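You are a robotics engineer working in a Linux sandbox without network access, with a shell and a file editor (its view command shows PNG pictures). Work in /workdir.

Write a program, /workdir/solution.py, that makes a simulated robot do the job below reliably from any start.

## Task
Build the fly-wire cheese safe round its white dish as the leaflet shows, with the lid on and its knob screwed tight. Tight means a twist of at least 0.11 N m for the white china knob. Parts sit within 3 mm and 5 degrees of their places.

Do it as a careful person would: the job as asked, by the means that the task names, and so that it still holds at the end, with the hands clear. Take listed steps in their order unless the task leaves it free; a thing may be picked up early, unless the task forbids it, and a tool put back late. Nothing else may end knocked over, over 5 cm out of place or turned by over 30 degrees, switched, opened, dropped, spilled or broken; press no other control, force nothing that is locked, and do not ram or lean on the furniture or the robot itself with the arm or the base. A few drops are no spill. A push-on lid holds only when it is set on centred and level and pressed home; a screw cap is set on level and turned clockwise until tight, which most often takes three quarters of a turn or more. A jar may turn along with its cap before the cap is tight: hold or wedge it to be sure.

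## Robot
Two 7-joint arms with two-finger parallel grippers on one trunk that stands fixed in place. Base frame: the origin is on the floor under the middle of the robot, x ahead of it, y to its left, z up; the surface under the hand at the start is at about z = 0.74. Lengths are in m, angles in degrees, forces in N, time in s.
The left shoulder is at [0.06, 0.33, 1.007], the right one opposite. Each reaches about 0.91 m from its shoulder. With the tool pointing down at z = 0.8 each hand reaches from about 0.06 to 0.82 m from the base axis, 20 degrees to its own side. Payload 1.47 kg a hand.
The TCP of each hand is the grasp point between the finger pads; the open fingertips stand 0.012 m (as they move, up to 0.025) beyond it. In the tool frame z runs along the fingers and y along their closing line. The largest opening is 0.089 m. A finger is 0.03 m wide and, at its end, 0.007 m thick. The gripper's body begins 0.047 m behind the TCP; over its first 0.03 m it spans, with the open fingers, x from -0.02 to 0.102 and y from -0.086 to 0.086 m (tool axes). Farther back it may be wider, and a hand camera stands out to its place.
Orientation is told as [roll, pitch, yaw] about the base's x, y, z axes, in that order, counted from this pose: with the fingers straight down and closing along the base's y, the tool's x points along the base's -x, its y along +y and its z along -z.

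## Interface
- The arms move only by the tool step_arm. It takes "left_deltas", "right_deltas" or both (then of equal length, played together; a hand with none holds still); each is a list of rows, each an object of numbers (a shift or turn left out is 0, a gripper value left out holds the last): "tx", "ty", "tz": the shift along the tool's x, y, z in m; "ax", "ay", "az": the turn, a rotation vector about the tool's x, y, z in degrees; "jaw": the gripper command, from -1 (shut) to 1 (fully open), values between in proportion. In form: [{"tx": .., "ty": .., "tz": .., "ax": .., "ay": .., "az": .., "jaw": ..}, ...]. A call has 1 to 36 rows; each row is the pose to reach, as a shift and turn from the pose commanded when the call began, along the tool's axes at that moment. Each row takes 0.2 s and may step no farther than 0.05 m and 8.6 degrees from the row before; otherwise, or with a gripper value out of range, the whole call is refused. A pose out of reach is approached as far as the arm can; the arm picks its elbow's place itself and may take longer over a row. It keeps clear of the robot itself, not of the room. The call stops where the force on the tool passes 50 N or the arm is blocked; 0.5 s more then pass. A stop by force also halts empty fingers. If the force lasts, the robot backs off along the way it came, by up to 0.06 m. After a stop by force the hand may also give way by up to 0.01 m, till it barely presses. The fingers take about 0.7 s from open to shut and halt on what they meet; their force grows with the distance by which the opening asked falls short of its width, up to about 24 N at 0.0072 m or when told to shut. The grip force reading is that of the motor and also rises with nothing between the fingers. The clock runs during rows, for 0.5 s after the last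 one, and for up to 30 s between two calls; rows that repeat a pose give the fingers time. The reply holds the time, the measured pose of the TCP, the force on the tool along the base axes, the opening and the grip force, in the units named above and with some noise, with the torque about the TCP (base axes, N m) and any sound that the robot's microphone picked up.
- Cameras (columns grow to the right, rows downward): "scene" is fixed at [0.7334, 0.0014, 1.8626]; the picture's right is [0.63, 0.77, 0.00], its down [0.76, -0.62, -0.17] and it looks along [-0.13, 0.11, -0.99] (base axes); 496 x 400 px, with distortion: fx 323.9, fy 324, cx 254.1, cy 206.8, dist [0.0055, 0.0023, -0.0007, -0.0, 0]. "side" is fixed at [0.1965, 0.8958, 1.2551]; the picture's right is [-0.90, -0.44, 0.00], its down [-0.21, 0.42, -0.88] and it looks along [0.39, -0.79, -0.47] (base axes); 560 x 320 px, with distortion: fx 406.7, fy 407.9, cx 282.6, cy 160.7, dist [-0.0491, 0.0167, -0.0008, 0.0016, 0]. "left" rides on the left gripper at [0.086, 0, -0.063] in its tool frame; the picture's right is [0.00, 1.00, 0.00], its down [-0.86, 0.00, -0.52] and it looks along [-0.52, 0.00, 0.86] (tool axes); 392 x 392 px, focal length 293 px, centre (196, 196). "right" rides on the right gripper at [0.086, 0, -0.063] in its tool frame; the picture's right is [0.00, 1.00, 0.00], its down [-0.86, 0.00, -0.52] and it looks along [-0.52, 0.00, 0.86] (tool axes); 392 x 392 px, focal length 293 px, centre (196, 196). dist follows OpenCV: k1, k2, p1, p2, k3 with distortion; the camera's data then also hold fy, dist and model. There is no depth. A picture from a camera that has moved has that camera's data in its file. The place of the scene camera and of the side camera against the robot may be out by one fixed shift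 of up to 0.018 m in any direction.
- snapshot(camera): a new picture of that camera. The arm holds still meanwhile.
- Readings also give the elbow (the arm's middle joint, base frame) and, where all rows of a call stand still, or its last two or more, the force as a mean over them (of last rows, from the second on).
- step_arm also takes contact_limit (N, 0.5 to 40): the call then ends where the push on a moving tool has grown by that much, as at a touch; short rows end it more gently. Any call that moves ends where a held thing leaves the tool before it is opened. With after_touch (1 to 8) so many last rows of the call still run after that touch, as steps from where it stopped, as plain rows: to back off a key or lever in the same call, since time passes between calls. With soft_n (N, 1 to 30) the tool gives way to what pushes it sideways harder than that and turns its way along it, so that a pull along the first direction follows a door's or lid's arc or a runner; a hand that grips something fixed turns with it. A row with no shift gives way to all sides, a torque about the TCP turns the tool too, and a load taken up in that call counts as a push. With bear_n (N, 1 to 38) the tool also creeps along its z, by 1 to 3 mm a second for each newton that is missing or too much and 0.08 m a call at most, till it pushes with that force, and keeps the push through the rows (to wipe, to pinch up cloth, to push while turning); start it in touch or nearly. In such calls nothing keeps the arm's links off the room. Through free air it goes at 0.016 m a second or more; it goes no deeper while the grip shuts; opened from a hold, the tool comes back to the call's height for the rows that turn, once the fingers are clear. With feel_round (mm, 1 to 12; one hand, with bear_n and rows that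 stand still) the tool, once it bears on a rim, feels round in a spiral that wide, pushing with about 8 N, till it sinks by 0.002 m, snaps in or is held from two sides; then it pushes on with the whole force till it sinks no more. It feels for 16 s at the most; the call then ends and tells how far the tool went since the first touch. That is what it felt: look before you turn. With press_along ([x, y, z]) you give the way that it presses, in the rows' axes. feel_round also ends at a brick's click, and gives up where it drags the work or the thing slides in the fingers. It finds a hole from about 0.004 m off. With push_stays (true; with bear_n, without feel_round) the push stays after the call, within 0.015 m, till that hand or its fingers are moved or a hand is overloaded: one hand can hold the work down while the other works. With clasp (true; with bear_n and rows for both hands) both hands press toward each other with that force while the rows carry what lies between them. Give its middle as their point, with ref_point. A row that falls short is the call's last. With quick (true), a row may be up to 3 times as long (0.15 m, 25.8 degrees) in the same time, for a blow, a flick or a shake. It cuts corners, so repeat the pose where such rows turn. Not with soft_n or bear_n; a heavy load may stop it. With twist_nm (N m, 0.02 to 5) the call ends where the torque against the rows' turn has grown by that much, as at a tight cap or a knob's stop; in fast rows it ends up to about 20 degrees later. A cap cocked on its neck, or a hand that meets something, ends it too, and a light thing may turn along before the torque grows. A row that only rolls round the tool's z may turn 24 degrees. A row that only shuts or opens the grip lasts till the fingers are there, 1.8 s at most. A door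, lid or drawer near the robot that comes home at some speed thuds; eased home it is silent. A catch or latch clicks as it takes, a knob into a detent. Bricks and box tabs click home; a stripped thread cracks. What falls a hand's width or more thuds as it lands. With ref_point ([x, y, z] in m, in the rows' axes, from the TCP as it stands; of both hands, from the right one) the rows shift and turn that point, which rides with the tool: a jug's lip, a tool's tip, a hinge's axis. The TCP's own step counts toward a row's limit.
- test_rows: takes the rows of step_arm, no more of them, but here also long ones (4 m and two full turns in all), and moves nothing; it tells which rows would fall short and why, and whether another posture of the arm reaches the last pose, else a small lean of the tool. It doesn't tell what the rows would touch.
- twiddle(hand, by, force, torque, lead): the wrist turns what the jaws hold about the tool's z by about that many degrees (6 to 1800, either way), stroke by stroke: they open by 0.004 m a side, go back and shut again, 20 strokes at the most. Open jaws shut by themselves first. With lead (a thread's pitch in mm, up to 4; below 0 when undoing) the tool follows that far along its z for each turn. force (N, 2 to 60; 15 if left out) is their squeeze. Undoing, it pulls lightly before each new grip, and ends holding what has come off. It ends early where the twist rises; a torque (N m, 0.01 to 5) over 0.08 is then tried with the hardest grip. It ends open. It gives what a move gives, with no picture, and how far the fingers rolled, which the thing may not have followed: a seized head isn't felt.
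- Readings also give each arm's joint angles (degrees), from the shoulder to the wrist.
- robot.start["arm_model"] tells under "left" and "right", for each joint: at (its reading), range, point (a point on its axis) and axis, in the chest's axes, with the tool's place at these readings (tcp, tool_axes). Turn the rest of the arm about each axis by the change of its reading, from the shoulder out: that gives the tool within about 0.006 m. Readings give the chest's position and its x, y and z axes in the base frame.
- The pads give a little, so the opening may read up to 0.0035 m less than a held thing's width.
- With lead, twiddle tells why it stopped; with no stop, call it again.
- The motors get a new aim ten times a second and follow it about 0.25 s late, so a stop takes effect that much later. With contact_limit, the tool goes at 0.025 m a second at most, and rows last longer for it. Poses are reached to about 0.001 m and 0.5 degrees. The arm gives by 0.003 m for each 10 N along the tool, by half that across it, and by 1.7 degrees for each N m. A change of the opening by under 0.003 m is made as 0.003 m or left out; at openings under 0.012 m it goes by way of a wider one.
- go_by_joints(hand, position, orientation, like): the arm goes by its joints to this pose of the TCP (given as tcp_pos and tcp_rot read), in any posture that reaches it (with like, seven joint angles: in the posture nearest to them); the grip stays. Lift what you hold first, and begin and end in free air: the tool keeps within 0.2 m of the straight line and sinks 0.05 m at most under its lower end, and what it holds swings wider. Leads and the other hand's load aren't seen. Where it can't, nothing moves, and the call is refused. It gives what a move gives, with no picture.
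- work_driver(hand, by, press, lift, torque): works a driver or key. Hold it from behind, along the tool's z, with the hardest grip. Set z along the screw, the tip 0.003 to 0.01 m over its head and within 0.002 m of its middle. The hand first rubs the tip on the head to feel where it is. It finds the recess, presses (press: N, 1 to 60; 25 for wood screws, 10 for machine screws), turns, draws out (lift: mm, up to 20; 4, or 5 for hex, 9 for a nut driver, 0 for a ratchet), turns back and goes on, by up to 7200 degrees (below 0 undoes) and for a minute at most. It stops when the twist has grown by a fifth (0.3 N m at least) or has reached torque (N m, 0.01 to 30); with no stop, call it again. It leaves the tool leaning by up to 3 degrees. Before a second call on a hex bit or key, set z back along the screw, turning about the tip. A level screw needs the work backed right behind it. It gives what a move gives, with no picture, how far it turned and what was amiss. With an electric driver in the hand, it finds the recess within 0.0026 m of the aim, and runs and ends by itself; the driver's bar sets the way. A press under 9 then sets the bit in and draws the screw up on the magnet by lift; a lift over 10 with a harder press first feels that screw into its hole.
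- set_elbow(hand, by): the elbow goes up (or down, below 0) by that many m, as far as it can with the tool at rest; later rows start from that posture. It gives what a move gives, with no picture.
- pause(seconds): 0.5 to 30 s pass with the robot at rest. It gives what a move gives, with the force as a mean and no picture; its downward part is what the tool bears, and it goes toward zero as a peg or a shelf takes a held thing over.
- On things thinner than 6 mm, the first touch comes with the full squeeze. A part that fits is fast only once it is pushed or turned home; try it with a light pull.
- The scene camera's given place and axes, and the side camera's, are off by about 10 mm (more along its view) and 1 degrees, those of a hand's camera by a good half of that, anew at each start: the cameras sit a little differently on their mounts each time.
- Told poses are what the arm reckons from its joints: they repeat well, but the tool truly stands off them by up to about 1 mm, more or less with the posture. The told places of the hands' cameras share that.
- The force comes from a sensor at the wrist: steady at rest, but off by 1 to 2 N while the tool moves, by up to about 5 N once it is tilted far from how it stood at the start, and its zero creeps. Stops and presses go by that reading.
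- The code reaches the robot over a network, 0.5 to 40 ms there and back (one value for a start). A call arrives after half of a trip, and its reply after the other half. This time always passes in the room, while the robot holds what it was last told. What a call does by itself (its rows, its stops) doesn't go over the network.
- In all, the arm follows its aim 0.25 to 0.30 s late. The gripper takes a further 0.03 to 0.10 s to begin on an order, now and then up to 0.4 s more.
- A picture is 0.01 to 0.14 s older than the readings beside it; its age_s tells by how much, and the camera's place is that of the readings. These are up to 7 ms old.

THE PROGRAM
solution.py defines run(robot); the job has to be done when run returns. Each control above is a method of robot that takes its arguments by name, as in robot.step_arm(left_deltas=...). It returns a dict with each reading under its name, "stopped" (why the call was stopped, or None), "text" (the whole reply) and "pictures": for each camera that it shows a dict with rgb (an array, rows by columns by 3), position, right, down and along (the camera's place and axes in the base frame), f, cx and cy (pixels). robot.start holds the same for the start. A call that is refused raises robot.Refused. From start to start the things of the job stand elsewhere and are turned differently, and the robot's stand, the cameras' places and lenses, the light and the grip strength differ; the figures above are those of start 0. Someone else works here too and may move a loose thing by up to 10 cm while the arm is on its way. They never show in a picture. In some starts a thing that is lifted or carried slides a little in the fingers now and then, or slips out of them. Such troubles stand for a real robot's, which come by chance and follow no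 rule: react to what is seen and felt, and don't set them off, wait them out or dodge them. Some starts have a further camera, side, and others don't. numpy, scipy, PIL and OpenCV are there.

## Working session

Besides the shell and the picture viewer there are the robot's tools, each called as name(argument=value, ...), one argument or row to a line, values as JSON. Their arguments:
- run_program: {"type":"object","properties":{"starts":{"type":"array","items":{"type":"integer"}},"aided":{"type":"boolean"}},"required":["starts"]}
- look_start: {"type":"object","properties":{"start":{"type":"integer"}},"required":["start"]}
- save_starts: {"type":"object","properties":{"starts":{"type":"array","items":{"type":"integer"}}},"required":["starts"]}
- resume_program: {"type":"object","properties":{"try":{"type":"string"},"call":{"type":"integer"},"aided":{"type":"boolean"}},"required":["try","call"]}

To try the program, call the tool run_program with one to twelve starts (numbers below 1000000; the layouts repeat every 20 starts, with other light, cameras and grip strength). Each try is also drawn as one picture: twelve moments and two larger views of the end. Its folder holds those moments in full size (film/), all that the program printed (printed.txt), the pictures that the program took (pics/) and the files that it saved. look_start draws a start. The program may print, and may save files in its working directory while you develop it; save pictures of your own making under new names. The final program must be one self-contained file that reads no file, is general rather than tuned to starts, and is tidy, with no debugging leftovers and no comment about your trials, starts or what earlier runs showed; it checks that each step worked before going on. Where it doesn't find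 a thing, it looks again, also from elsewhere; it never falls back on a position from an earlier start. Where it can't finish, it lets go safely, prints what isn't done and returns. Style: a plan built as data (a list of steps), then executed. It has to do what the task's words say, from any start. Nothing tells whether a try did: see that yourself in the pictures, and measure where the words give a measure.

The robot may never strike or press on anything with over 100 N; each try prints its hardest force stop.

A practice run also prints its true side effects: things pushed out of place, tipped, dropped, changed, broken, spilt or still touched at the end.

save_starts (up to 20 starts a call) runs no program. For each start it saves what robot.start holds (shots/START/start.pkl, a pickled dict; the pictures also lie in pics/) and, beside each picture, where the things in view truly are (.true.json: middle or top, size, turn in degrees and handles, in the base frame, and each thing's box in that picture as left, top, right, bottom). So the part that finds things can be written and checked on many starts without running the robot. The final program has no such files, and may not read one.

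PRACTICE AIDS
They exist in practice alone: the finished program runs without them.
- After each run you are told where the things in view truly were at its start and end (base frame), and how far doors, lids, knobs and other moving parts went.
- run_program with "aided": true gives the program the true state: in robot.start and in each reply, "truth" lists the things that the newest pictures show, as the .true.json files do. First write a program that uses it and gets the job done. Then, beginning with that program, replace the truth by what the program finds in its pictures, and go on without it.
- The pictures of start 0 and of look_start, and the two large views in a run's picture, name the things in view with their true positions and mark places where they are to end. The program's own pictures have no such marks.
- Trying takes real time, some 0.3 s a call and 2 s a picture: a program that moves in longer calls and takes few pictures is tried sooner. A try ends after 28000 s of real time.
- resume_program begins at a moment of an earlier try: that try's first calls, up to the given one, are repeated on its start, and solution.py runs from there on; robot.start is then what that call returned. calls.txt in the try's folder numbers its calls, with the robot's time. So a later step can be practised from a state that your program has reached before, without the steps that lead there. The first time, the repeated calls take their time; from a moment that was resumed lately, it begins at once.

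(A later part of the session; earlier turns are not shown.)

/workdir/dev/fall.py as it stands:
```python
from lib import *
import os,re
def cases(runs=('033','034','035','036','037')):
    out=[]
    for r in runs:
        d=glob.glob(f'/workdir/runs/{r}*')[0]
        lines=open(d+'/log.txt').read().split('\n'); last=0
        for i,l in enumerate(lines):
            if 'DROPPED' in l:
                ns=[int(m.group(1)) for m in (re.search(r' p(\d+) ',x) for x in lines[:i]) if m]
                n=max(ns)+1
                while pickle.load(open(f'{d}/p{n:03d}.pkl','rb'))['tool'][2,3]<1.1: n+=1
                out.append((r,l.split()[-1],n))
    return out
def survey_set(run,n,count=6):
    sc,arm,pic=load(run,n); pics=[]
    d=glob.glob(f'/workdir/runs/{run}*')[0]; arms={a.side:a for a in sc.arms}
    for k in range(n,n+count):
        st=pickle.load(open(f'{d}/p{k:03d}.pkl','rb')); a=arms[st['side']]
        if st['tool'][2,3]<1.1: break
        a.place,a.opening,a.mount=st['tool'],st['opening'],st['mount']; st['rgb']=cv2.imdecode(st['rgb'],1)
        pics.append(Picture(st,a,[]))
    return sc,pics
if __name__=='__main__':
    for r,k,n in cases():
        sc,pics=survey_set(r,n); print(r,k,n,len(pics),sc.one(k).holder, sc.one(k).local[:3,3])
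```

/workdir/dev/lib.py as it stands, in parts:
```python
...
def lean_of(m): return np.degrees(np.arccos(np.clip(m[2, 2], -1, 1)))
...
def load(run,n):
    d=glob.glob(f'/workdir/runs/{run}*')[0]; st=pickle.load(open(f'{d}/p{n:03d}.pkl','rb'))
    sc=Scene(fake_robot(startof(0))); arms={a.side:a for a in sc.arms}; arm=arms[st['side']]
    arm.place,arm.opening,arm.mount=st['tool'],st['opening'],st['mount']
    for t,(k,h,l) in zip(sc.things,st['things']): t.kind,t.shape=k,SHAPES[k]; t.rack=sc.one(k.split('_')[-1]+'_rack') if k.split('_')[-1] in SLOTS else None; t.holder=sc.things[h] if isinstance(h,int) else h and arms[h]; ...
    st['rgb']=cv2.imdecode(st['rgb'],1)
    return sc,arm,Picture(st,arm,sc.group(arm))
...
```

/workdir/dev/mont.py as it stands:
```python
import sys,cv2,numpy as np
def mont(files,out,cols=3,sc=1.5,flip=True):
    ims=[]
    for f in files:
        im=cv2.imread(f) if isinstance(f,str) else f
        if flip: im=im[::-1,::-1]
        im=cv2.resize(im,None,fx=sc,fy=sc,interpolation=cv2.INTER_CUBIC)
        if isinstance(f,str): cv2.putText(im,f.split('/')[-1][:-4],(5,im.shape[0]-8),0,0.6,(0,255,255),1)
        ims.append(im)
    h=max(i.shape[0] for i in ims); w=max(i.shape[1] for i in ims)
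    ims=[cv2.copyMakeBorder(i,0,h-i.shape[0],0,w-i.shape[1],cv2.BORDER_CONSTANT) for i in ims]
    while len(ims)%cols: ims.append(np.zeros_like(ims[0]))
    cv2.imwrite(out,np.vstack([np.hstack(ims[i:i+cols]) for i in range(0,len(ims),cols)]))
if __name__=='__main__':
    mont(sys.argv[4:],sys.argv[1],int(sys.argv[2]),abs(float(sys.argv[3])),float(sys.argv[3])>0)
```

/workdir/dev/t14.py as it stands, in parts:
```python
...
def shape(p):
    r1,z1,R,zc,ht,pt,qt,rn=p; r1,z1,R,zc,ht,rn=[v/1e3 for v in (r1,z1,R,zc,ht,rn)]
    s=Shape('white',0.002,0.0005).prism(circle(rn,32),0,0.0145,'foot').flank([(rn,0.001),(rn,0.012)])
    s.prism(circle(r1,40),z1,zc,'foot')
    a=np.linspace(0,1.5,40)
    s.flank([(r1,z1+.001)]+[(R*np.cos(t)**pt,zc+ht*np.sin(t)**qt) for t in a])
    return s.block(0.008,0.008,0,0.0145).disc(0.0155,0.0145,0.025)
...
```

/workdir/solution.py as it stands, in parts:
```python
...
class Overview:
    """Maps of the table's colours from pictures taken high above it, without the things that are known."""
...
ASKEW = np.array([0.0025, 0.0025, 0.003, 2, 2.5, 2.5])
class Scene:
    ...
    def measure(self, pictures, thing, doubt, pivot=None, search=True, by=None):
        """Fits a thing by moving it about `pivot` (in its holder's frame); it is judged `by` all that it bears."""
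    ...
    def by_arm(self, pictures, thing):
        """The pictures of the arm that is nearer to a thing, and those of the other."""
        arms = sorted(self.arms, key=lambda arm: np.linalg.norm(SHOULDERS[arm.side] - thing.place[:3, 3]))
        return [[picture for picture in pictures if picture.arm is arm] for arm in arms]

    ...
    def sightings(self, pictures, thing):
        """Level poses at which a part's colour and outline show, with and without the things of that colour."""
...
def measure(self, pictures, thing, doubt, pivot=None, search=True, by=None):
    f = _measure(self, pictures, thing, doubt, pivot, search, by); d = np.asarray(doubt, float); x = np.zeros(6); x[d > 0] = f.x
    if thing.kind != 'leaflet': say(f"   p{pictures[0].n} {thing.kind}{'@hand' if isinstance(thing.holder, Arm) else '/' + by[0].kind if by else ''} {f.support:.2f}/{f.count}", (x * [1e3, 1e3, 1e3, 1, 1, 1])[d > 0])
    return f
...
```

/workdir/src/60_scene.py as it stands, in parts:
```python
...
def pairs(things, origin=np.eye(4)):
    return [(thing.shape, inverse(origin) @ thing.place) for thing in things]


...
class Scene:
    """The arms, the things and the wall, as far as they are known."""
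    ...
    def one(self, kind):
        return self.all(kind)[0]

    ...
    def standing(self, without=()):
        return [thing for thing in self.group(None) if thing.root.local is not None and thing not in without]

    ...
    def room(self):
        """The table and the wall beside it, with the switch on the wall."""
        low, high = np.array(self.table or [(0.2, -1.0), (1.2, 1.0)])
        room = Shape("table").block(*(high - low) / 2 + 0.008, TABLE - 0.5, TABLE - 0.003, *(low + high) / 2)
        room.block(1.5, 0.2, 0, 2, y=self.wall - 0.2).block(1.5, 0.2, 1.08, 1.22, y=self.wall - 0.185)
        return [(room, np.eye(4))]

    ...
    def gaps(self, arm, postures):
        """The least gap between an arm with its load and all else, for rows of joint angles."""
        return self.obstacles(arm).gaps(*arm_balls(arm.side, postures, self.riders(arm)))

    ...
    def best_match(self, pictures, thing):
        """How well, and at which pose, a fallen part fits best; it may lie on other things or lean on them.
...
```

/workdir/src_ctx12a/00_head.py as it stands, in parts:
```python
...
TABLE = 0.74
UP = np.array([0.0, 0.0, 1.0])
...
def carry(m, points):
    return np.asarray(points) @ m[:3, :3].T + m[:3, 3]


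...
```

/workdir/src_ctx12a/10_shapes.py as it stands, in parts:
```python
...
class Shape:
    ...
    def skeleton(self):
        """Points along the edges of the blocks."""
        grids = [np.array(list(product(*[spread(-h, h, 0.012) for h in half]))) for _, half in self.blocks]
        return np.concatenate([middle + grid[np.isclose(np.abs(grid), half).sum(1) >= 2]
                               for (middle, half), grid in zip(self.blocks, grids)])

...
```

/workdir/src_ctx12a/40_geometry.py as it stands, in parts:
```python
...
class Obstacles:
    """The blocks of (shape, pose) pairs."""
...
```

View /workdir/pics/a.png

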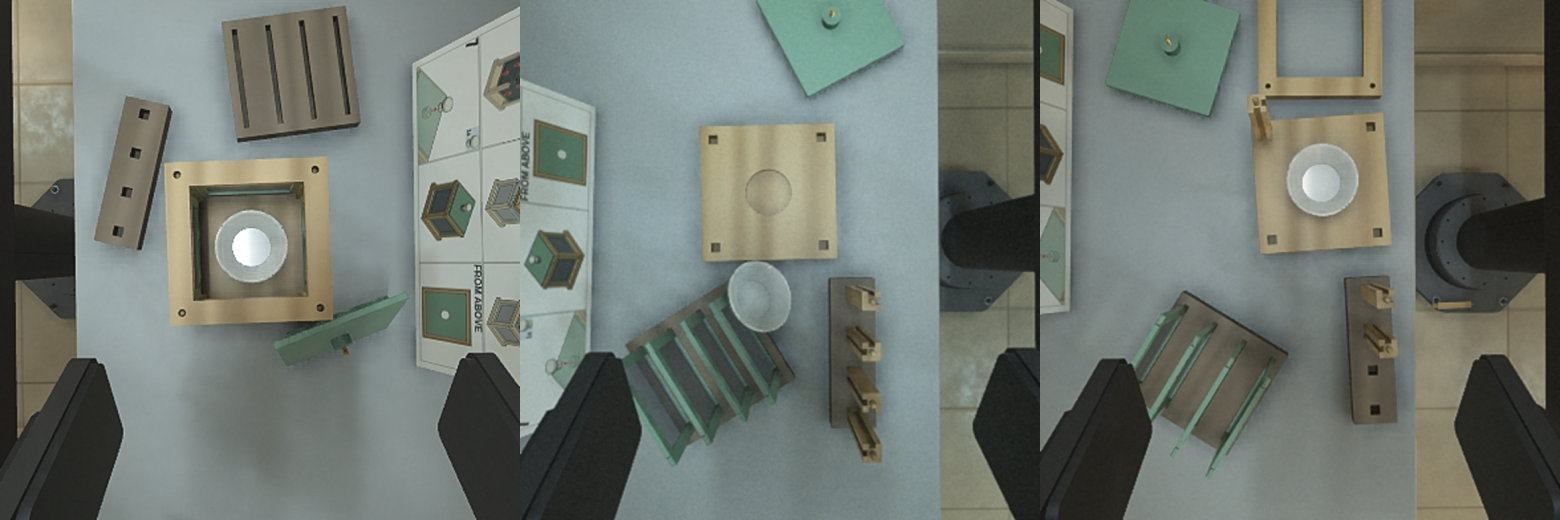

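```bash
cd /workdir/dev; grep -n " dish " ../runs/045_start106/log.txt | awk '{split($5,a,"/"); if (a[1]>0.66) print}' | sed -n 1,14p | cut -c1-120; cat > v.py <<'E'
from fall import *
import lib
lib.DBGM=lambda *a:None
sc,pics=survey_set('045',9); t=sc.one('dish'); t.fallen=True; sc.table=pickle.load(open('scenes.pkl','rb'))[6]['table']
R=[]; _m=Scene.measure
def m(self,*a,**k):
    f=_m(self,*a,**k); R.append((round(f.support,2),f.count,((t.local[:3,3]-TABLE*UP)*1e3).round().tolist(),round(lean_of(t.local)),round(Obstacles(pairs(sc.standing([t]))+sc.room()).gaps(carry(t.local,t.shape.skeleton())[None],0)[0]*1e3))); return f
Scene.measure=m
print(sc.best_match(pics,t)[0]); print(*sorted(R)[::-1][:6],sep='\n')
E
python3 v.py
```

```text
12:34    p1 dish 0.91/136 [-1.1 -0.7 -0. ]
13:34    p1 dish 0.91/136 [-1.1 -0.7 -0. ]
14:34    p1 dish 0.91/136 [-1.1 -0.7 -0. ]
19:34 == put the dish into the recess
20:55    p7 dish 0.84/65 [ 0.7 -0.2  0. ]
21:55    p7 dish 0.84/65 [ 0.7 -0.2  0. ]
22:55    p7 dish 0.84/65 [ 0.7 -0.2  0. ]
23:60   take dish left tilt 20 w=6.7 at [477.6 383.1] q=[  5.  23.  -1. 119. -17.  53.  56.]
30:63   measure_in_hand dish True p8 [  0.  -34.3  51.4 155.2  55.3 -11.2]
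32:70   insert RAISED Trouble('the dish has slipped out of the fingers')
47:100    p9 dish 0.31/180 [ 7.5 10.3 -4.4 -0.1 -7.8 -0.7]
48:100    p9 dish 0.31/164 [ 0.9  1.  -1.5 -0.   0.  -0.6]
49:100    p9 dish 0.24/193 [ 8.8  2.  -3.2  0.   2.2  1.3]
50:100    p9 dish 0.27/189 [ 0.6  1.8  1.3 -0.   0.   0.1]
0.0
(np.float32(0.45), 201, [598.0, 102.0, 73.0], 44, -3)
(np.float32(0.45), 201, [598.0, 102.0, 73.0], 44, -3)
(np.float32(0.4), 202, [597.0, 103.0, 79.0], 45, -3)
(np.float32(0.4), 202, [597.0, 103.0, 79.0], 45, -3)
(np.float32(0.4), 199, [597.0, 102.0, 76.0], 45, -3)
(np.float32(0.4), 199, [597.0, 102.0, 76.0], 45, -3)
```

```bash
cd /workdir/dev; grep " p9 dish " ../runs/045_start106/log.txt | sort -k4,4 -r | head -5; grep -n "take dish" ../runs/045_start106/log.txt; grep " p15 dish " ../runs/045_start106/log.txt; cat > v.py <<'E'
from fall import *
import lib
sc,arm,pic=load('045',15); d=sc.one('dish'); print(d.place,lean_of(d.place)); P=d.place
sc,pics=survey_set('045',9); t=sc.one('dish'); t.fallen=True; sc.table=pickle.load(open('scenes.pkl','rb'))[6]['table']
others=sc.standing([t])
for cols in (('paper','white'),('paper',)):
    ov=Overview(pics,pairs(o for o in others if o.shape.colour in cols)); print([((s[:3,3]-TABLE*UP)*1e3).round() for s in ov.sightings(t)])
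t.local=P; f=sc.measure(sc.by_arm(pics,t)[0],t,ASKEW); print(f.support,t.local)
print(Obstacles(pairs(others)+sc.room()).gaps(carry(t.local,t.shape.skeleton())[None],0), t.shape.skeleton().mean(0))
E
python3 v.py; diff <(sed -n '/def sightings/,/def calibrate/p' ../runs/045_start106/solution.py) /dev/null | head -5; sed -n '/def find_fallen/,/def calibrate/p' ../runs/045_start106/solution.py
```

```text
100    p9 dish 0.44/199 [-1.8  0.5 -2.6 -0.   0.4  1.6]
100    p9 dish 0.44/199 [-1.8  0.5 -2.6 -0.   0.4  1.6]
100    p9 dish 0.42/201 [ -0.1   6.3 -14.4  -0.   -4.7  -4.9]
100    p9 dish 0.42/201 [ -0.1   6.3 -14.4  -0.   -4.7  -4.9]
100    p9 dish 0.40/201 [-1.6 -0.2 -1.7 -0.   0.2  0.1]
23:60   take dish left tilt 20 w=6.7 at [477.6 383.1] q=[  5.  23.  -1. 119. -17.  53.  56.]
474:192   take dish left tilt 20 w=7.0 at [596.1 106.3] q=[ 35.  41.  -0.  88. -36.  60. -54.]
155    p15 dish 0.29/177 [-6.6  0.1 -3.3  0.  -4.7  5.8]
155    p15 dish 0.28/182 [ 0.4  0.2 -0.9  0.  -0.8  1.3]
155    p15 dish 0.35/178 [  1.5   6.4 -13.4   0.   -1.8   0.5]
155    p15 dish 0.34/176 [ 0.6 -0.1 -0.5  0.  -0.6 -0.1]
155    p15 dish 0.30/182 [ 2.5  4.1 -7.7 -0.  -0.6  4.3]
155    p15 dish 0.30/180 [ 5.2  0.2 -1.7 -0.   0.5 -1.2]
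155    p15 dish 0.29/177 [-6.6  0.1 -3.3  0.  -4.7  5.8]
155    p15 dish 0.28/182 [ 0.4  0.2 -0.9  0.  -0.8  1.3]
155    p15 dish 0.35/178 [  1.5   6.4 -13.4   0.   -1.8   0.5]
155    p15 dish 0.34/176 [ 0.6 -0.1 -0.5  0.  -0.6 -0.1]
155    p15 dish 0.30/182 [ 2.5  4.1 -7.7 -0.  -0.6  4.3]
155    p15 dish 0.30/180 [ 5.2  0.2 -1.7 -0.   0.5 -1.2]
155    p15 dish 0.31/201 [-1.7 -4.9 -3.4 -0.   1.6  5.3]
155    p15 dish 0.32/201 [ 0.1 -0.  -0.2 -0.  -0.4 -0. ]
155    p15 dish 0.31/203 [-3.3 -3.5 -0.6 -0.   0.2  0.4]
155    p15 dish 0.28/202 [ 0.8 -0.6  0.1  0.  -0.9 -1. ]
155    p15 dish 0.26/205 [-1.4  7.5 -4.3  0.   4.9 -3.4]
155    p15 dish 0.31/202 [ 0.3  1.7 -1.  -0.   0.1 -3.7]
155    p15 dish 0.31/201 [-1.7 -4.9 -3.4 -0.   1.6  5.3]
155    p15 dish 0.32/201 [ 0.1 -0.  -0.2 -0.  -0.4 -0. ]
155    p15 dish 0.31/203 [-3.3 -3.5 -0.6 -0.   0.2  0.4]
155    p15 dish 0.28/202 [ 0.8 -0.6  0.1  0.  -0.9 -1. ]
155    p15 dish 0.26/205 [-1.4  7.5 -4.3  0.   4.9 -3.4]
155    p15 dish 0.31/202 [ 0.3  1.7 -1.  -0.   0.1 -3.7]
155    p15 dish 0.31/195 [-3.4  1.1 -3.2 -0.  -0.2  1.2]
155    p15 dish 0.30/194 [-0.3  0.5 -0.   0.   0.2  0.4]
155    p15 dish 0.27/196 [-3.6 -2.6 -0.2  0.  -0.5  0.9]
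155    p15 dish 0.28/196 [-0.1 -0.   0.2  0.   0.   0. ]
155    p15 dish 0.35/198 [-3.5  7.8 -2.1  0.  -0.8  2.9]
155    p15 dish 0.35/199 [-0.2  0.3  0.2  0.  -0.2  0.2]
155    p15 dish 0.31/195 [-3.4  1.1 -3.2 -0.  -0.2  1.2]
155    p15 dish 0.30/194 [-0.3  0.5 -0.   0.   0.2  0.4]
155    p15 dish 0.27/196 [-3.6 -2.6 -0.2  0.  -0.5  0.9]
155    p15 dish 0.28/196 [-0.1 -0.   0.2  0.   0.   0. ]
155    p15 dish 0.35/198 [-3.5  7.8 -2.1  0.  -0.8  2.9]
155    p15 dish 0.35/199 [-0.2  0.3  0.2  0.  -0.2  0.2]
155    p15 dish 0.30/194 [-4.4 -4.3 -1.9 -0.   9.2  2.2]
155    p15 dish 0.27/191 [-0.9  0.6  2.3 -0.  -0.6 -0.9]
155    p15 dish 0.31/192 [-1.9  5.9 -3.2 -0.   8.3 -1.8]
155    p15 dish 0.33/192 [ 0.1 -1.1  0.2  0.   1.7 -0.6]
155    p15 dish 0.31/173 [-1.9 -1.1  7.3  0.  -0.1 -3.1]
155    p15 dish 0.34/168 [-0.4  0.1 -0.2  0.  -2.2  1.6]
155    p15 dish 0.30/194 [-4.4 -4.3 -1.9 -0.   9.2  2.2]
155    p15 dish 0.27/191 [-0.9  0.6  2.3 -0.  -0.6 -0.9]
155    p15 dish 0.31/192 [-1.9  5.9 -3.2 -0.   8.3 -1.8]
155    p15 dish 0.33/192 [ 0.1 -1.1  0.2  0.   1.7 -0.6]
155    p15 dish 0.31/173 [-1.9 -1.1  7.3  0.  -0.1 -3.1]
155    p15 dish 0.34/168 [-0.4  0.1 -0.2  0.  -2.2  1.6]
155    p15 dish 0.32/191 [-8.8 -5.9  4.3 -0.   3.  -1. ]
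155    p15 dish 0.31/187 [-0.5 -0.5  0.7  0.   0.7 -0.4]
155    p15 dish 0.27/189 [ 1.7 -3.1 -0.9 -0.  -6.9 -0.2]
155    p15 dish 0.32/177 [-3.3 -3.2 -1.3 -0.  -1.9  0.5]
155    p15 dish 0.28/167 [ 4.3 -7.   5.1 -0.   3.9  2. ]
155    p15 dish 0.31/162 [-1.2 -3.6  2.8  0.  -0.7  2.4]
155    p15 dish 0.32/191 [-8.8 -5.9  4.3 -0.   3.  -1. ]
155    p15 dish 0.31/187 [-0.5 -0.5  0.7  0.   0.7 -0.4]
155    p15 dish 0.27/189 [ 1.7 -3.1 -0.9 -0.  -6.9 -0.2]
155    p15 dish 0.32/177 [-3.3 -3.2 -1.3 -0.  -1.9  0.5]
155    p15 dish 0.28/167 [ 4.3 -7.   5.1 -0.   3.9  2. ]
155    p15 dish 0.31/162 [-1.2 -3.6  2.8  0.  -0.7  2.4]
155    p15 dish 0.35/156 [ -6.5   2.8 -10.2   0.    0.2  -0.7]
155    p15 dish 0.36/161 [-0.1  0.1 -0.1  0.   0.5  0.2]
155    p15 dish 0.32/181 [-3.6  4.1 -6.6  0.   0.4  1.9]
155    p15 dish 0.35/180 [-2.2 -1.1 -1.8 -0.  -4.2  2.2]
155    p15 dish 0.33/180 [ 3.3  2.  -3.9 -0.  -4.3  5.2]
155    p15 dish 0.33/176 [-1.9 -1.6 -2.9 -0.  -1.4 -0.3]
155    p15 dish 0.35/156 [ -6.5   2.8 -10.2   0.    0.2  -0.7]
155    p15 dish 0.36/161 [-0.1  0.1 -0.1  0.   0.5  0.2]
155    p15 dish 0.32/181 [-3.6  4.1 -6.6  0.   0.4  1.9]
155    p15 dish 0.35/180 [-2.2 -1.1 -1.8 -0.  -4.2  2.2]
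155    p15 dish 0.33/180 [ 3.3  2.  -3.9 -0.  -4.3  5.2]
155    p15 dish 0.33/176 [-1.9 -1.6 -2.9 -0.  -1.4 -0.3]
155    p15 dish 0.34/199 [-5.   0.1  1.3  0.   2.2 -0.7]
155    p15 dish 0.35/200 [-0.2 -0.   0.3  0.   0.3 -0.3]
155    p15 dish 0.28/203 [-1.3 -1.9 -5.9  0.  -1.8 -0.7]
155    p15 dish 0.30/204 [ 0.1 -0.4 -0.6 -0.  -0.1 -0.1]
155    p15 dish 0.31/203 [ 7.1 -4.9 -3.5 -0.  -1.5 -0.6]
155    p15 dish 0.29/204 [ 0.2 -0.2 -0.4 -0.  -0.4 -0.1]
155    p15 dish 0.34/199 [-5.   0.1  1.3  0.   2.2 -0.7]
155    p15 dish 0.35/200 [-0.2 -0.   0.3  0.   0.3 -0.3]
155    p15 dish 0.28/203 [-1.3 -1.9 -5.9  0.  -1.8 -0.7]
155    p15 dish 0.30/204 [ 0.1 -0.4 -0.6 -0.  -0.1 -0.1]
155    p15 dish 0.31/203 [ 7.1 -4.9 -3.5 -0.  -1.5 -0.6]
155    p15 dish 0.29/204 [ 0.2 -0.2 -0.4 -0.  -0.4 -0.1]
155    p15 dish 0.29/185 [-6.4 -2.7 -3.7  0.  -5.4  1.1]
155    p15 dish 0.33/193 [ 3.6 -2.1 -2.1 -0.   2.7  1.8]
155    p15 dish 0.33/196 [ 3.5 -2.6 -7.3  0.   3.4  3.9]
155    p15 dish 0.33/196 [ 0.8 -0.3 -0.6  0.   3.  -1.5]
155    p15 dish 0.30/192 [-5.5  1.1 -2.3 -0.   1.3 -2.1]
155    p15 dish 0.29/193 [-0.8 -0.2  0.1 -0.   0.2 -0.3]
155    p15 dish 0.29/185 [-6.4 -2.7 -3.7  0.  -5.4  1.1]
155    p15 dish 0.33/193 [ 3.6 -2.1 -2.1 -0.   2.7  1.8]
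155    p15 dish 0.33/196 [ 3.5 -2.6 -7.3  0.   3.4  3.9]
155    p15 dish 0.33/196 [ 0.8 -0.3 -0.6  0.   3.  -1.5]
155    p15 dish 0.30/192 [-5.5  1.1 -2.3 -0.   1.3 -2.1]
155    p15 dish 0.29/193 [-0.8 -0.2  0.1 -0.   0.2 -0.3]
155    p15 dish 0.31/200 [-1.8 -5.  -1.5 -0.   2.4  4.7]
155    p15 dish 0.32/200 [-0.   0.   0.   0.  -0.2  0.1]
155    p15 dish 0.32/198 [ 2.2 -0.6  0.4 -0.   2.1  3. ]
155    p15 dish 0.30/202 [-0.6  0.3  0.7 -0.   0.3  1.6]
155    p15 dish 0.34/200 [-5.4 -2.9 11.1  0.  -3.4  3.3]
155    p15 dish 0.34/200 [-0.5  0.2  0.5  0.   0.4  0.1]
155    p15 dish 0.31/200 [-1.8 -5.  -1.5 -0.   2.4  4.7]
155    p15 dish 0.32/200 [-0.   0.   0.   0.  -0.2  0.1]
155    p15 dish 0.32/198 [ 2.2 -0.6  0.4 -0.   2.1  3. ]
155    p15 dish 0.30/202 [-0.6  0.3  0.7 -0.   0.3  1.6]
155    p15 dish 0.34/200 [-5.4 -2.9 11.1  0.  -3.4  3.3]
155    p15 dish 0.34/200 [-0.5  0.2  0.5  0.   0.4  0.1]
155    p15 dish 0.30/208 [10.3 -8.4  0.4 -0.   6.7 -3.9]
155    p15 dish 0.32/207 [ 0.1 -3.4 -0.  -0.   1.   5.5]
155    p15 dish 0.35/208 [-7.5 -0.6  4.9 -0.  -5.6  2. ]
155    p15 dish 0.34/210 [-0.2 -0.2 -0.1 -0.   0.1  1.3]
155    p15 dish 0.28/212 [ -1.2  -2.5 -10.   -0.    3.5  -0.8]
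155    p15 dish 0.33/209 [-0.7  2.3 -2.4 -0.  -1.4 -0.3]
155    p15 dish 0.30/208 [10.3 -8.4  0.4 -0.   6.7 -3.9]
155    p15 dish 0.32/207 [ 0.1 -3.4 -0.  -0.   1.   5.5]
155    p15 dish 0.35/208 [-7.5 -0.6  4.9 -0.  -5.6  2. ]
155    p15 dish 0.34/210 [-0.2 -0.2 -0.1 -0.   0.1  1.3]
155    p15 dish 0.28/212 [ -1.2  -2.5 -10.   -0.    3.5  -0.8]
155    p15 dish 0.33/209 [-0.7  2.3 -2.4 -0.  -1.4 -0.3]
155    p15 dish 0.32/206 [ -8.7   2.7 -10.9  -0.   -0.1   5. ]
155    p15 dish 0.31/206 [ 0.8  0.7 -0.6 -0.  -0.1 -0.4]
155    p15 dish 0.29/206 [-6.3  1.8 -2.6  0.  -0.8  7.4]
155    p15 dish 0.30/206 [-1.2  0.5  1.1 -0.   0.7 -3. ]
155    p15 dish 0.32/208 [-0.6 -2.8  1.8 -0.  -2.3  3.6]
155    p15 dish 0.34/206 [-1.1 -1.1 -0.1 -0.  -3.2  0.1]
155    p15 dish 0.32/206 [ -8.7   2.7 -10.9  -0.   -0.1   5. ]
155    p15 dish 0.31/206 [ 0.8  0.7 -0.6 -0.  -0.1 -0.4]
155    p15 dish 0.29/206 [-6.3  1.8 -2.6  0.  -0.8  7.4]
155    p15 dish 0.30/206 [-1.2  0.5  1.1 -0.   0.7 -3. ]
155    p15 dish 0.32/208 [-0.6 -2.8  1.8 -0.  -2.3  3.6]
155    p15 dish 0.34/206 [-1.1 -1.1 -0.1 -0.  -3.2  0.1]
155    p15 dish 0.33/192 [-9.4 -1.1 -4.4 -0.  -2.7  0.9]
155    p15 dish 0.34/191 [-0.1 -0.4  0.2  0.  -0.1  0.1]
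155    p15 dish 0.28/195 [-5.3  4.  -1.4 -0.  -3.5 -6.2]
155    p15 dish 0.29/194 [ 0.9 -0.8  0.2 -0.  -0.3 -0.5]
155    p15 dish 0.32/192 [-4.8  0.7 -5.7 -0.  -3.1  2. ]
155    p15 dish 0.30/192 [-0.8  1.5 -1.  -0.   1.4  0.4]
155    p15 dish 0.33/192 [-9.4 -1.1 -4.4 -0.  -2.7  0.9]
155    p15 dish 0.34/191 [-0.1 -0.4  0.2  0.  -0.1  0.1]
155    p15 dish 0.28/195 [-5.3  4.  -1.4 -0.  -3.5 -6.2]
155    p15 dish 0.29/194 [ 0.9 -0.8  0.2 -0.  -0.3 -0.5]
155    p15 dish 0.32/192 [-4.8  0.7 -5.7 -0.  -3.1  2. ]
155    p15 dish 0.30/192 [-0.8  1.5 -1.  -0.   1.4  0.4]
155    p15 dish 0.32/171 [-7.4 -4.  -5.7 -0.  -1.7  1.1]
155    p15 dish 0.34/170 [-3.4 -0.7  2.   0.   0.9  0.8]
155    p15 dish 0.34/169 [-2.5 -4.9  2.3  0.   1.7 11.9]
155    p15 dish 0.35/170 [ 0.2  0.3  0.2 -0.  -0.2  0.6]
155    p15 dish 0.34/170 [ 1.8 -0.5 -9.2 -0.   3.   2.3]
155    p15 dish 0.35/171 [-0.   0.5 -0.8  0.   0.8  0.5]
155    p15 dish 0.32/171 [-7.4 -4.  -5.7 -0.  -1.7  1.1]
155    p15 dish 0.34/170 [-3.4 -0.7  2.   0.   0.9  0.8]
155    p15 dish 0.34/169 [-2.5 -4.9  2.3  0.   1.7 11.9]
155    p15 dish 0.35/170 [ 0.2  0.3  0.2 -0.  -0.2  0.6]
155    p15 dish 0.34/170 [ 1.8 -0.5 -9.2 -0.   3.   2.3]
155    p15 dish 0.35/171 [-0.   0.5 -0.8  0.   0.8  0.5]
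155    p15 dish 0.39/196 [-11.6   1.8  -5.    0.    0.6   2.7]
155    p15 dish 0.40/197 [-0.7  0.6 -0.9 -0.   0.1  0.9]
155    p15 dish 0.39/196 [-2.8  5.5 -1.7  0.  -2.3  0.4]
155    p15 dish 0.38/198 [-0.3  0.2 -0.8 -0.   0.4  0.8]
155    p15 dish 0.77/168 [ 10.7   6.2 -13.7  -0.2   5.6  13.7]
155    p15 dish 0.90/186 [ 0.6  0.9  1.8  0.  -0.9  3.6]
155    p15 dish 0.39/196 [-11.6   1.8  -5.    0.    0.6   2.7]
155    p15 dish 0.40/197 [-0.7  0.6 -0.9 -0.   0.1  0.9]
155    p15 dish 0.39/196 [-2.8  5.5 -1.7  0.  -2.3  0.4]
155    p15 dish 0.38/198 [-0.3  0.2 -0.8 -0.   0.4  0.8]
155    p15 dish 0.77/168 [ 10.7   6.2 -13.7  -0.2   5.6  13.7]
155    p15 dish 0.90/186 [ 0.6  0.9  1.8  0.  -0.9  3.6]
155    p15 dish 0.37/196 [-4.8 -4.6 -4.1 -0.  -3.  -7.3]
155    p15 dish 0.38/188 [ 0.1 -1.   0.1 -0.  -0.1 -5.9]
155    p15 dish 0.36/193 [ 1.1  0.  -5.5 -0.  -2.3 -6.5]
155    p15 dish 0.41/192 [ 0.3 -0.9  0.  -0.  -1.3 -5.1]
155    p15 dish 0.89/186 [ 14.6  -4.8 -12.5   0.   -5.7  -8.6]
155    p15 dish 0.90/186 [ 0.  -0.1 -0.2  0.  -0.2 -0.1]
155    p15 dish 0.37/196 [-4.8 -4.6 -4.1 -0.  -3.  -7.3]
155    p15 dish 0.38/188 [ 0.1 -1.   0.1 -0.  -0.1 -5.9]
155    p15 dish 0.36/193 [ 1.1  0.  -5.5 -0.  -2.3 -6.5]
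155    p15 dish 0.41/192 [ 0.3 -0.9  0.  -0.  -1.3 -5.1]
155    p15 dish 0.89/186 [ 14.6  -4.8 -12.5   0.   -5.7  -8.6]
155    p15 dish 0.90/186 [ 0.  -0.1 -0.2  0.  -0.2 -0.1]
155    p15 dish 0.32/206 [-6.6 -6.1 -2.  -0.  -0.2 -3.3]
155    p15 dish 0.27/209 [-1.3 -1.9  1.1 -0.  -0.7 -0.1]
155    p15 dish 0.31/204 [-3.5  1.3  6.1 -0.  -8.  -0.9]
155    p15 dish 0.33/205 [-0.4  0.5  0.7 -0.   0.8  0.6]
155    p15 dish 0.34/200 [ 10.1   3.2 -14.1  -0.   -3.2   6. ]
155    p15 dish 0.39/201 [ 1.4 -1.3 -1.5 -0.  -1.6  0.2]
155    p15 dish 0.32/206 [-6.6 -6.1 -2.  -0.  -0.2 -3.3]
155    p15 dish 0.27/209 [-1.3 -1.9  1.1 -0.  -0.7 -0.1]
155    p15 dish 0.31/204 [-3.5  1.3  6.1 -0.  -8.  -0.9]
155    p15 dish 0.33/205 [-0.4  0.5  0.7 -0.   0.8  0.6]
155    p15 dish 0.34/200 [ 10.1   3.2 -14.1  -0.   -3.2   6. ]
155    p15 dish 0.39/201 [ 1.4 -1.3 -1.5 -0.  -1.6  0.2]
155    p15 dish 0.30/202 [-0.5 -4.  -3.7 -0.  -9.7  5. ]
155    p15 dish 0.33/202 [ 0.8 -2.5  0.3  0.   3.2  2.9]
155    p15 dish 0.32/205 [ 3.7 -2.7 -1.9  0.  -6.1  4.6]
155    p15 dish 0.31/203 [-0.3  0.8  0.4  0.  -0.4  2.9]
155    p15 dish 0.41/204 [ 6.3 -8.  -6.1  0.   2.   1.3]
155    p15 dish 0.41/204 [ 0.3 -0.3 -0.2  0.   0.  -0.1]
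155    p15 dish 0.30/202 [-0.5 -4.  -3.7 -0.  -9.7  5. ]
155    p15 dish 0.33/202 [ 0.8 -2.5  0.3  0.   3.2  2.9]
155    p15 dish 0.32/205 [ 3.7 -2.7 -1.9  0.  -6.1  4.6]
155    p15 dish 0.31/203 [-0.3  0.8  0.4  0.  -0.4  2.9]
155    p15 dish 0.41/204 [ 6.3 -8.  -6.1  0.   2.   1.3]
155    p15 dish 0.41/204 [ 0.3 -0.3 -0.2  0.   0.  -0.1]
[[ 0.2921  0.9564  0.      0.5857]
 [-0.9564  0.2921 -0.      0.0508]
 [-0.      0.      1.      0.74  ]
 [ 0.      0.      0.      1.    ]] 0.0
[array([582., 100.,   0.]), array([578.,  96.,  25.]), array([578., 100.,  50.])]
[array([582., 100.,   0.]), array([578.,  96.,  25.]), array([578., 100.,  50.])]
0.1743208 [[ 0.2921  0.9564 -0.0031  0.5892]
 [-0.9564  0.2921 -0.0066  0.0495]
 [-0.0054  0.0049  1.      0.7399]
 [ 0.      0.      0.      1.    ]]
[-0.008] [-0.      0.      0.0156]
1,33d0
<     def sightings(self, pictures, thing):
<         """Level poses at which a part's colour and outline show, with and without the things of that colour."""
<         half = KIT.get(thing.kind, 360) / 2
<         for colours in (("paper", thing.shape.colour), ("paper",)):
    def find_fallen(self, pictures, thing):
        """Looks for a fallen part, which may also lie on other things or lean on them; tells if it is found."""
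        others, points, spots = self.standing([thing]), thing.shape.skeleton(), list(self.sightings(pictures, thing))
        around = Obstacles(pairs(other for other in others if other is not thing.rack) + self.room())
        best, found = 0.0, thing.local
        for leans, lowest in (([(0, 0)], 0.0), (product((20, 40), range(0, 360, 45)), -0.15)):
            rises = np.arange(lowest, 0.2, 0.004)[:, None] * UP
            for (lean, heading), spot in product(leans, spots if best < 0.8 else []):
                start = spot @ pose(yaw=heading, pitch=lean) @ pose(yaw=-heading) @ pose(*-points.mean(0))
                clear = around.gaps(carry(start, points) + rises[:, None], 0) > 0
                thing.local = shifted(start, rises[clear.argmax()])
                for doubt in (2 * ASKEW, ASKEW):
                    fit = self.measure(self.by_arm(pictures, thing)[0], thing, doubt)
                possible = around.gaps(carry(thing.local, points)[None], 0)[0] > -0.008
                if possible and fit.count > 30 and fit.support > max(best, 0.65):
                    best, found = fit.support, thing.local
        thing.local = found
        alone = Obstacles(pairs(others)).gaps(carry(found, points)[None], 0)[0] > 0.005
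        if best and alone and found[2, 3] < TABLE + 0.008:
            thing.put(None, pose(*found[:2, 3], TABLE, yaw_of(found)))
            return self.stands(pictures, thing)
        return best > 0

    def calibrate(self, pictures, things=()):
```

```bash
cd /workdir; ls; wc -l src/*; cat dev/build.sh; grep -n "DBGM" -r src
```

```text
__pycache__
dev
ov.py
pics
runs
shots
solution.py
src
src_ctx10a
src_ctx10b
src_ctx10c
src_ctx10d
src_ctx11a
src_ctx12a
src_ctx3
src_ctx4
src_ctx5
src_ctx7
src_ctx8a
src_ctx9a
src_ctx9b
start0
   68 src/00_head.py
  217 src/10_shapes.py
  165 src/20_vision.py
  111 src/30_search.py
  122 src/40_geometry.py
   79 src/50_arm.py
   63 src/55_parts.py
  250 src/60_scene.py
  235 src/70_planning.py
  346 src/80_skills.py
  188 src/90_plan.py
 1844 total
#!/bin/bash
# usage: build.sh [experiment file]
cd /workdir; python3 - "$@" <<'PY'
import glob,sys,re
parts=[open(f).read().strip('\n') for f in sorted(glob.glob('src/*.py'))]+[open(f).read().strip('\n') for f in sys.argv[1:]]
open('solution.py','w').write('\n\n\n'.join(parts)+'\n')
PY
python3 -m py_compile solution.py && wc -l solution.py
src/60_scene.py:210:                if possible and fit.count > 30 and fit.support > 0.65: DBGM(fit.support, fresh, fit.count, thing)
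```

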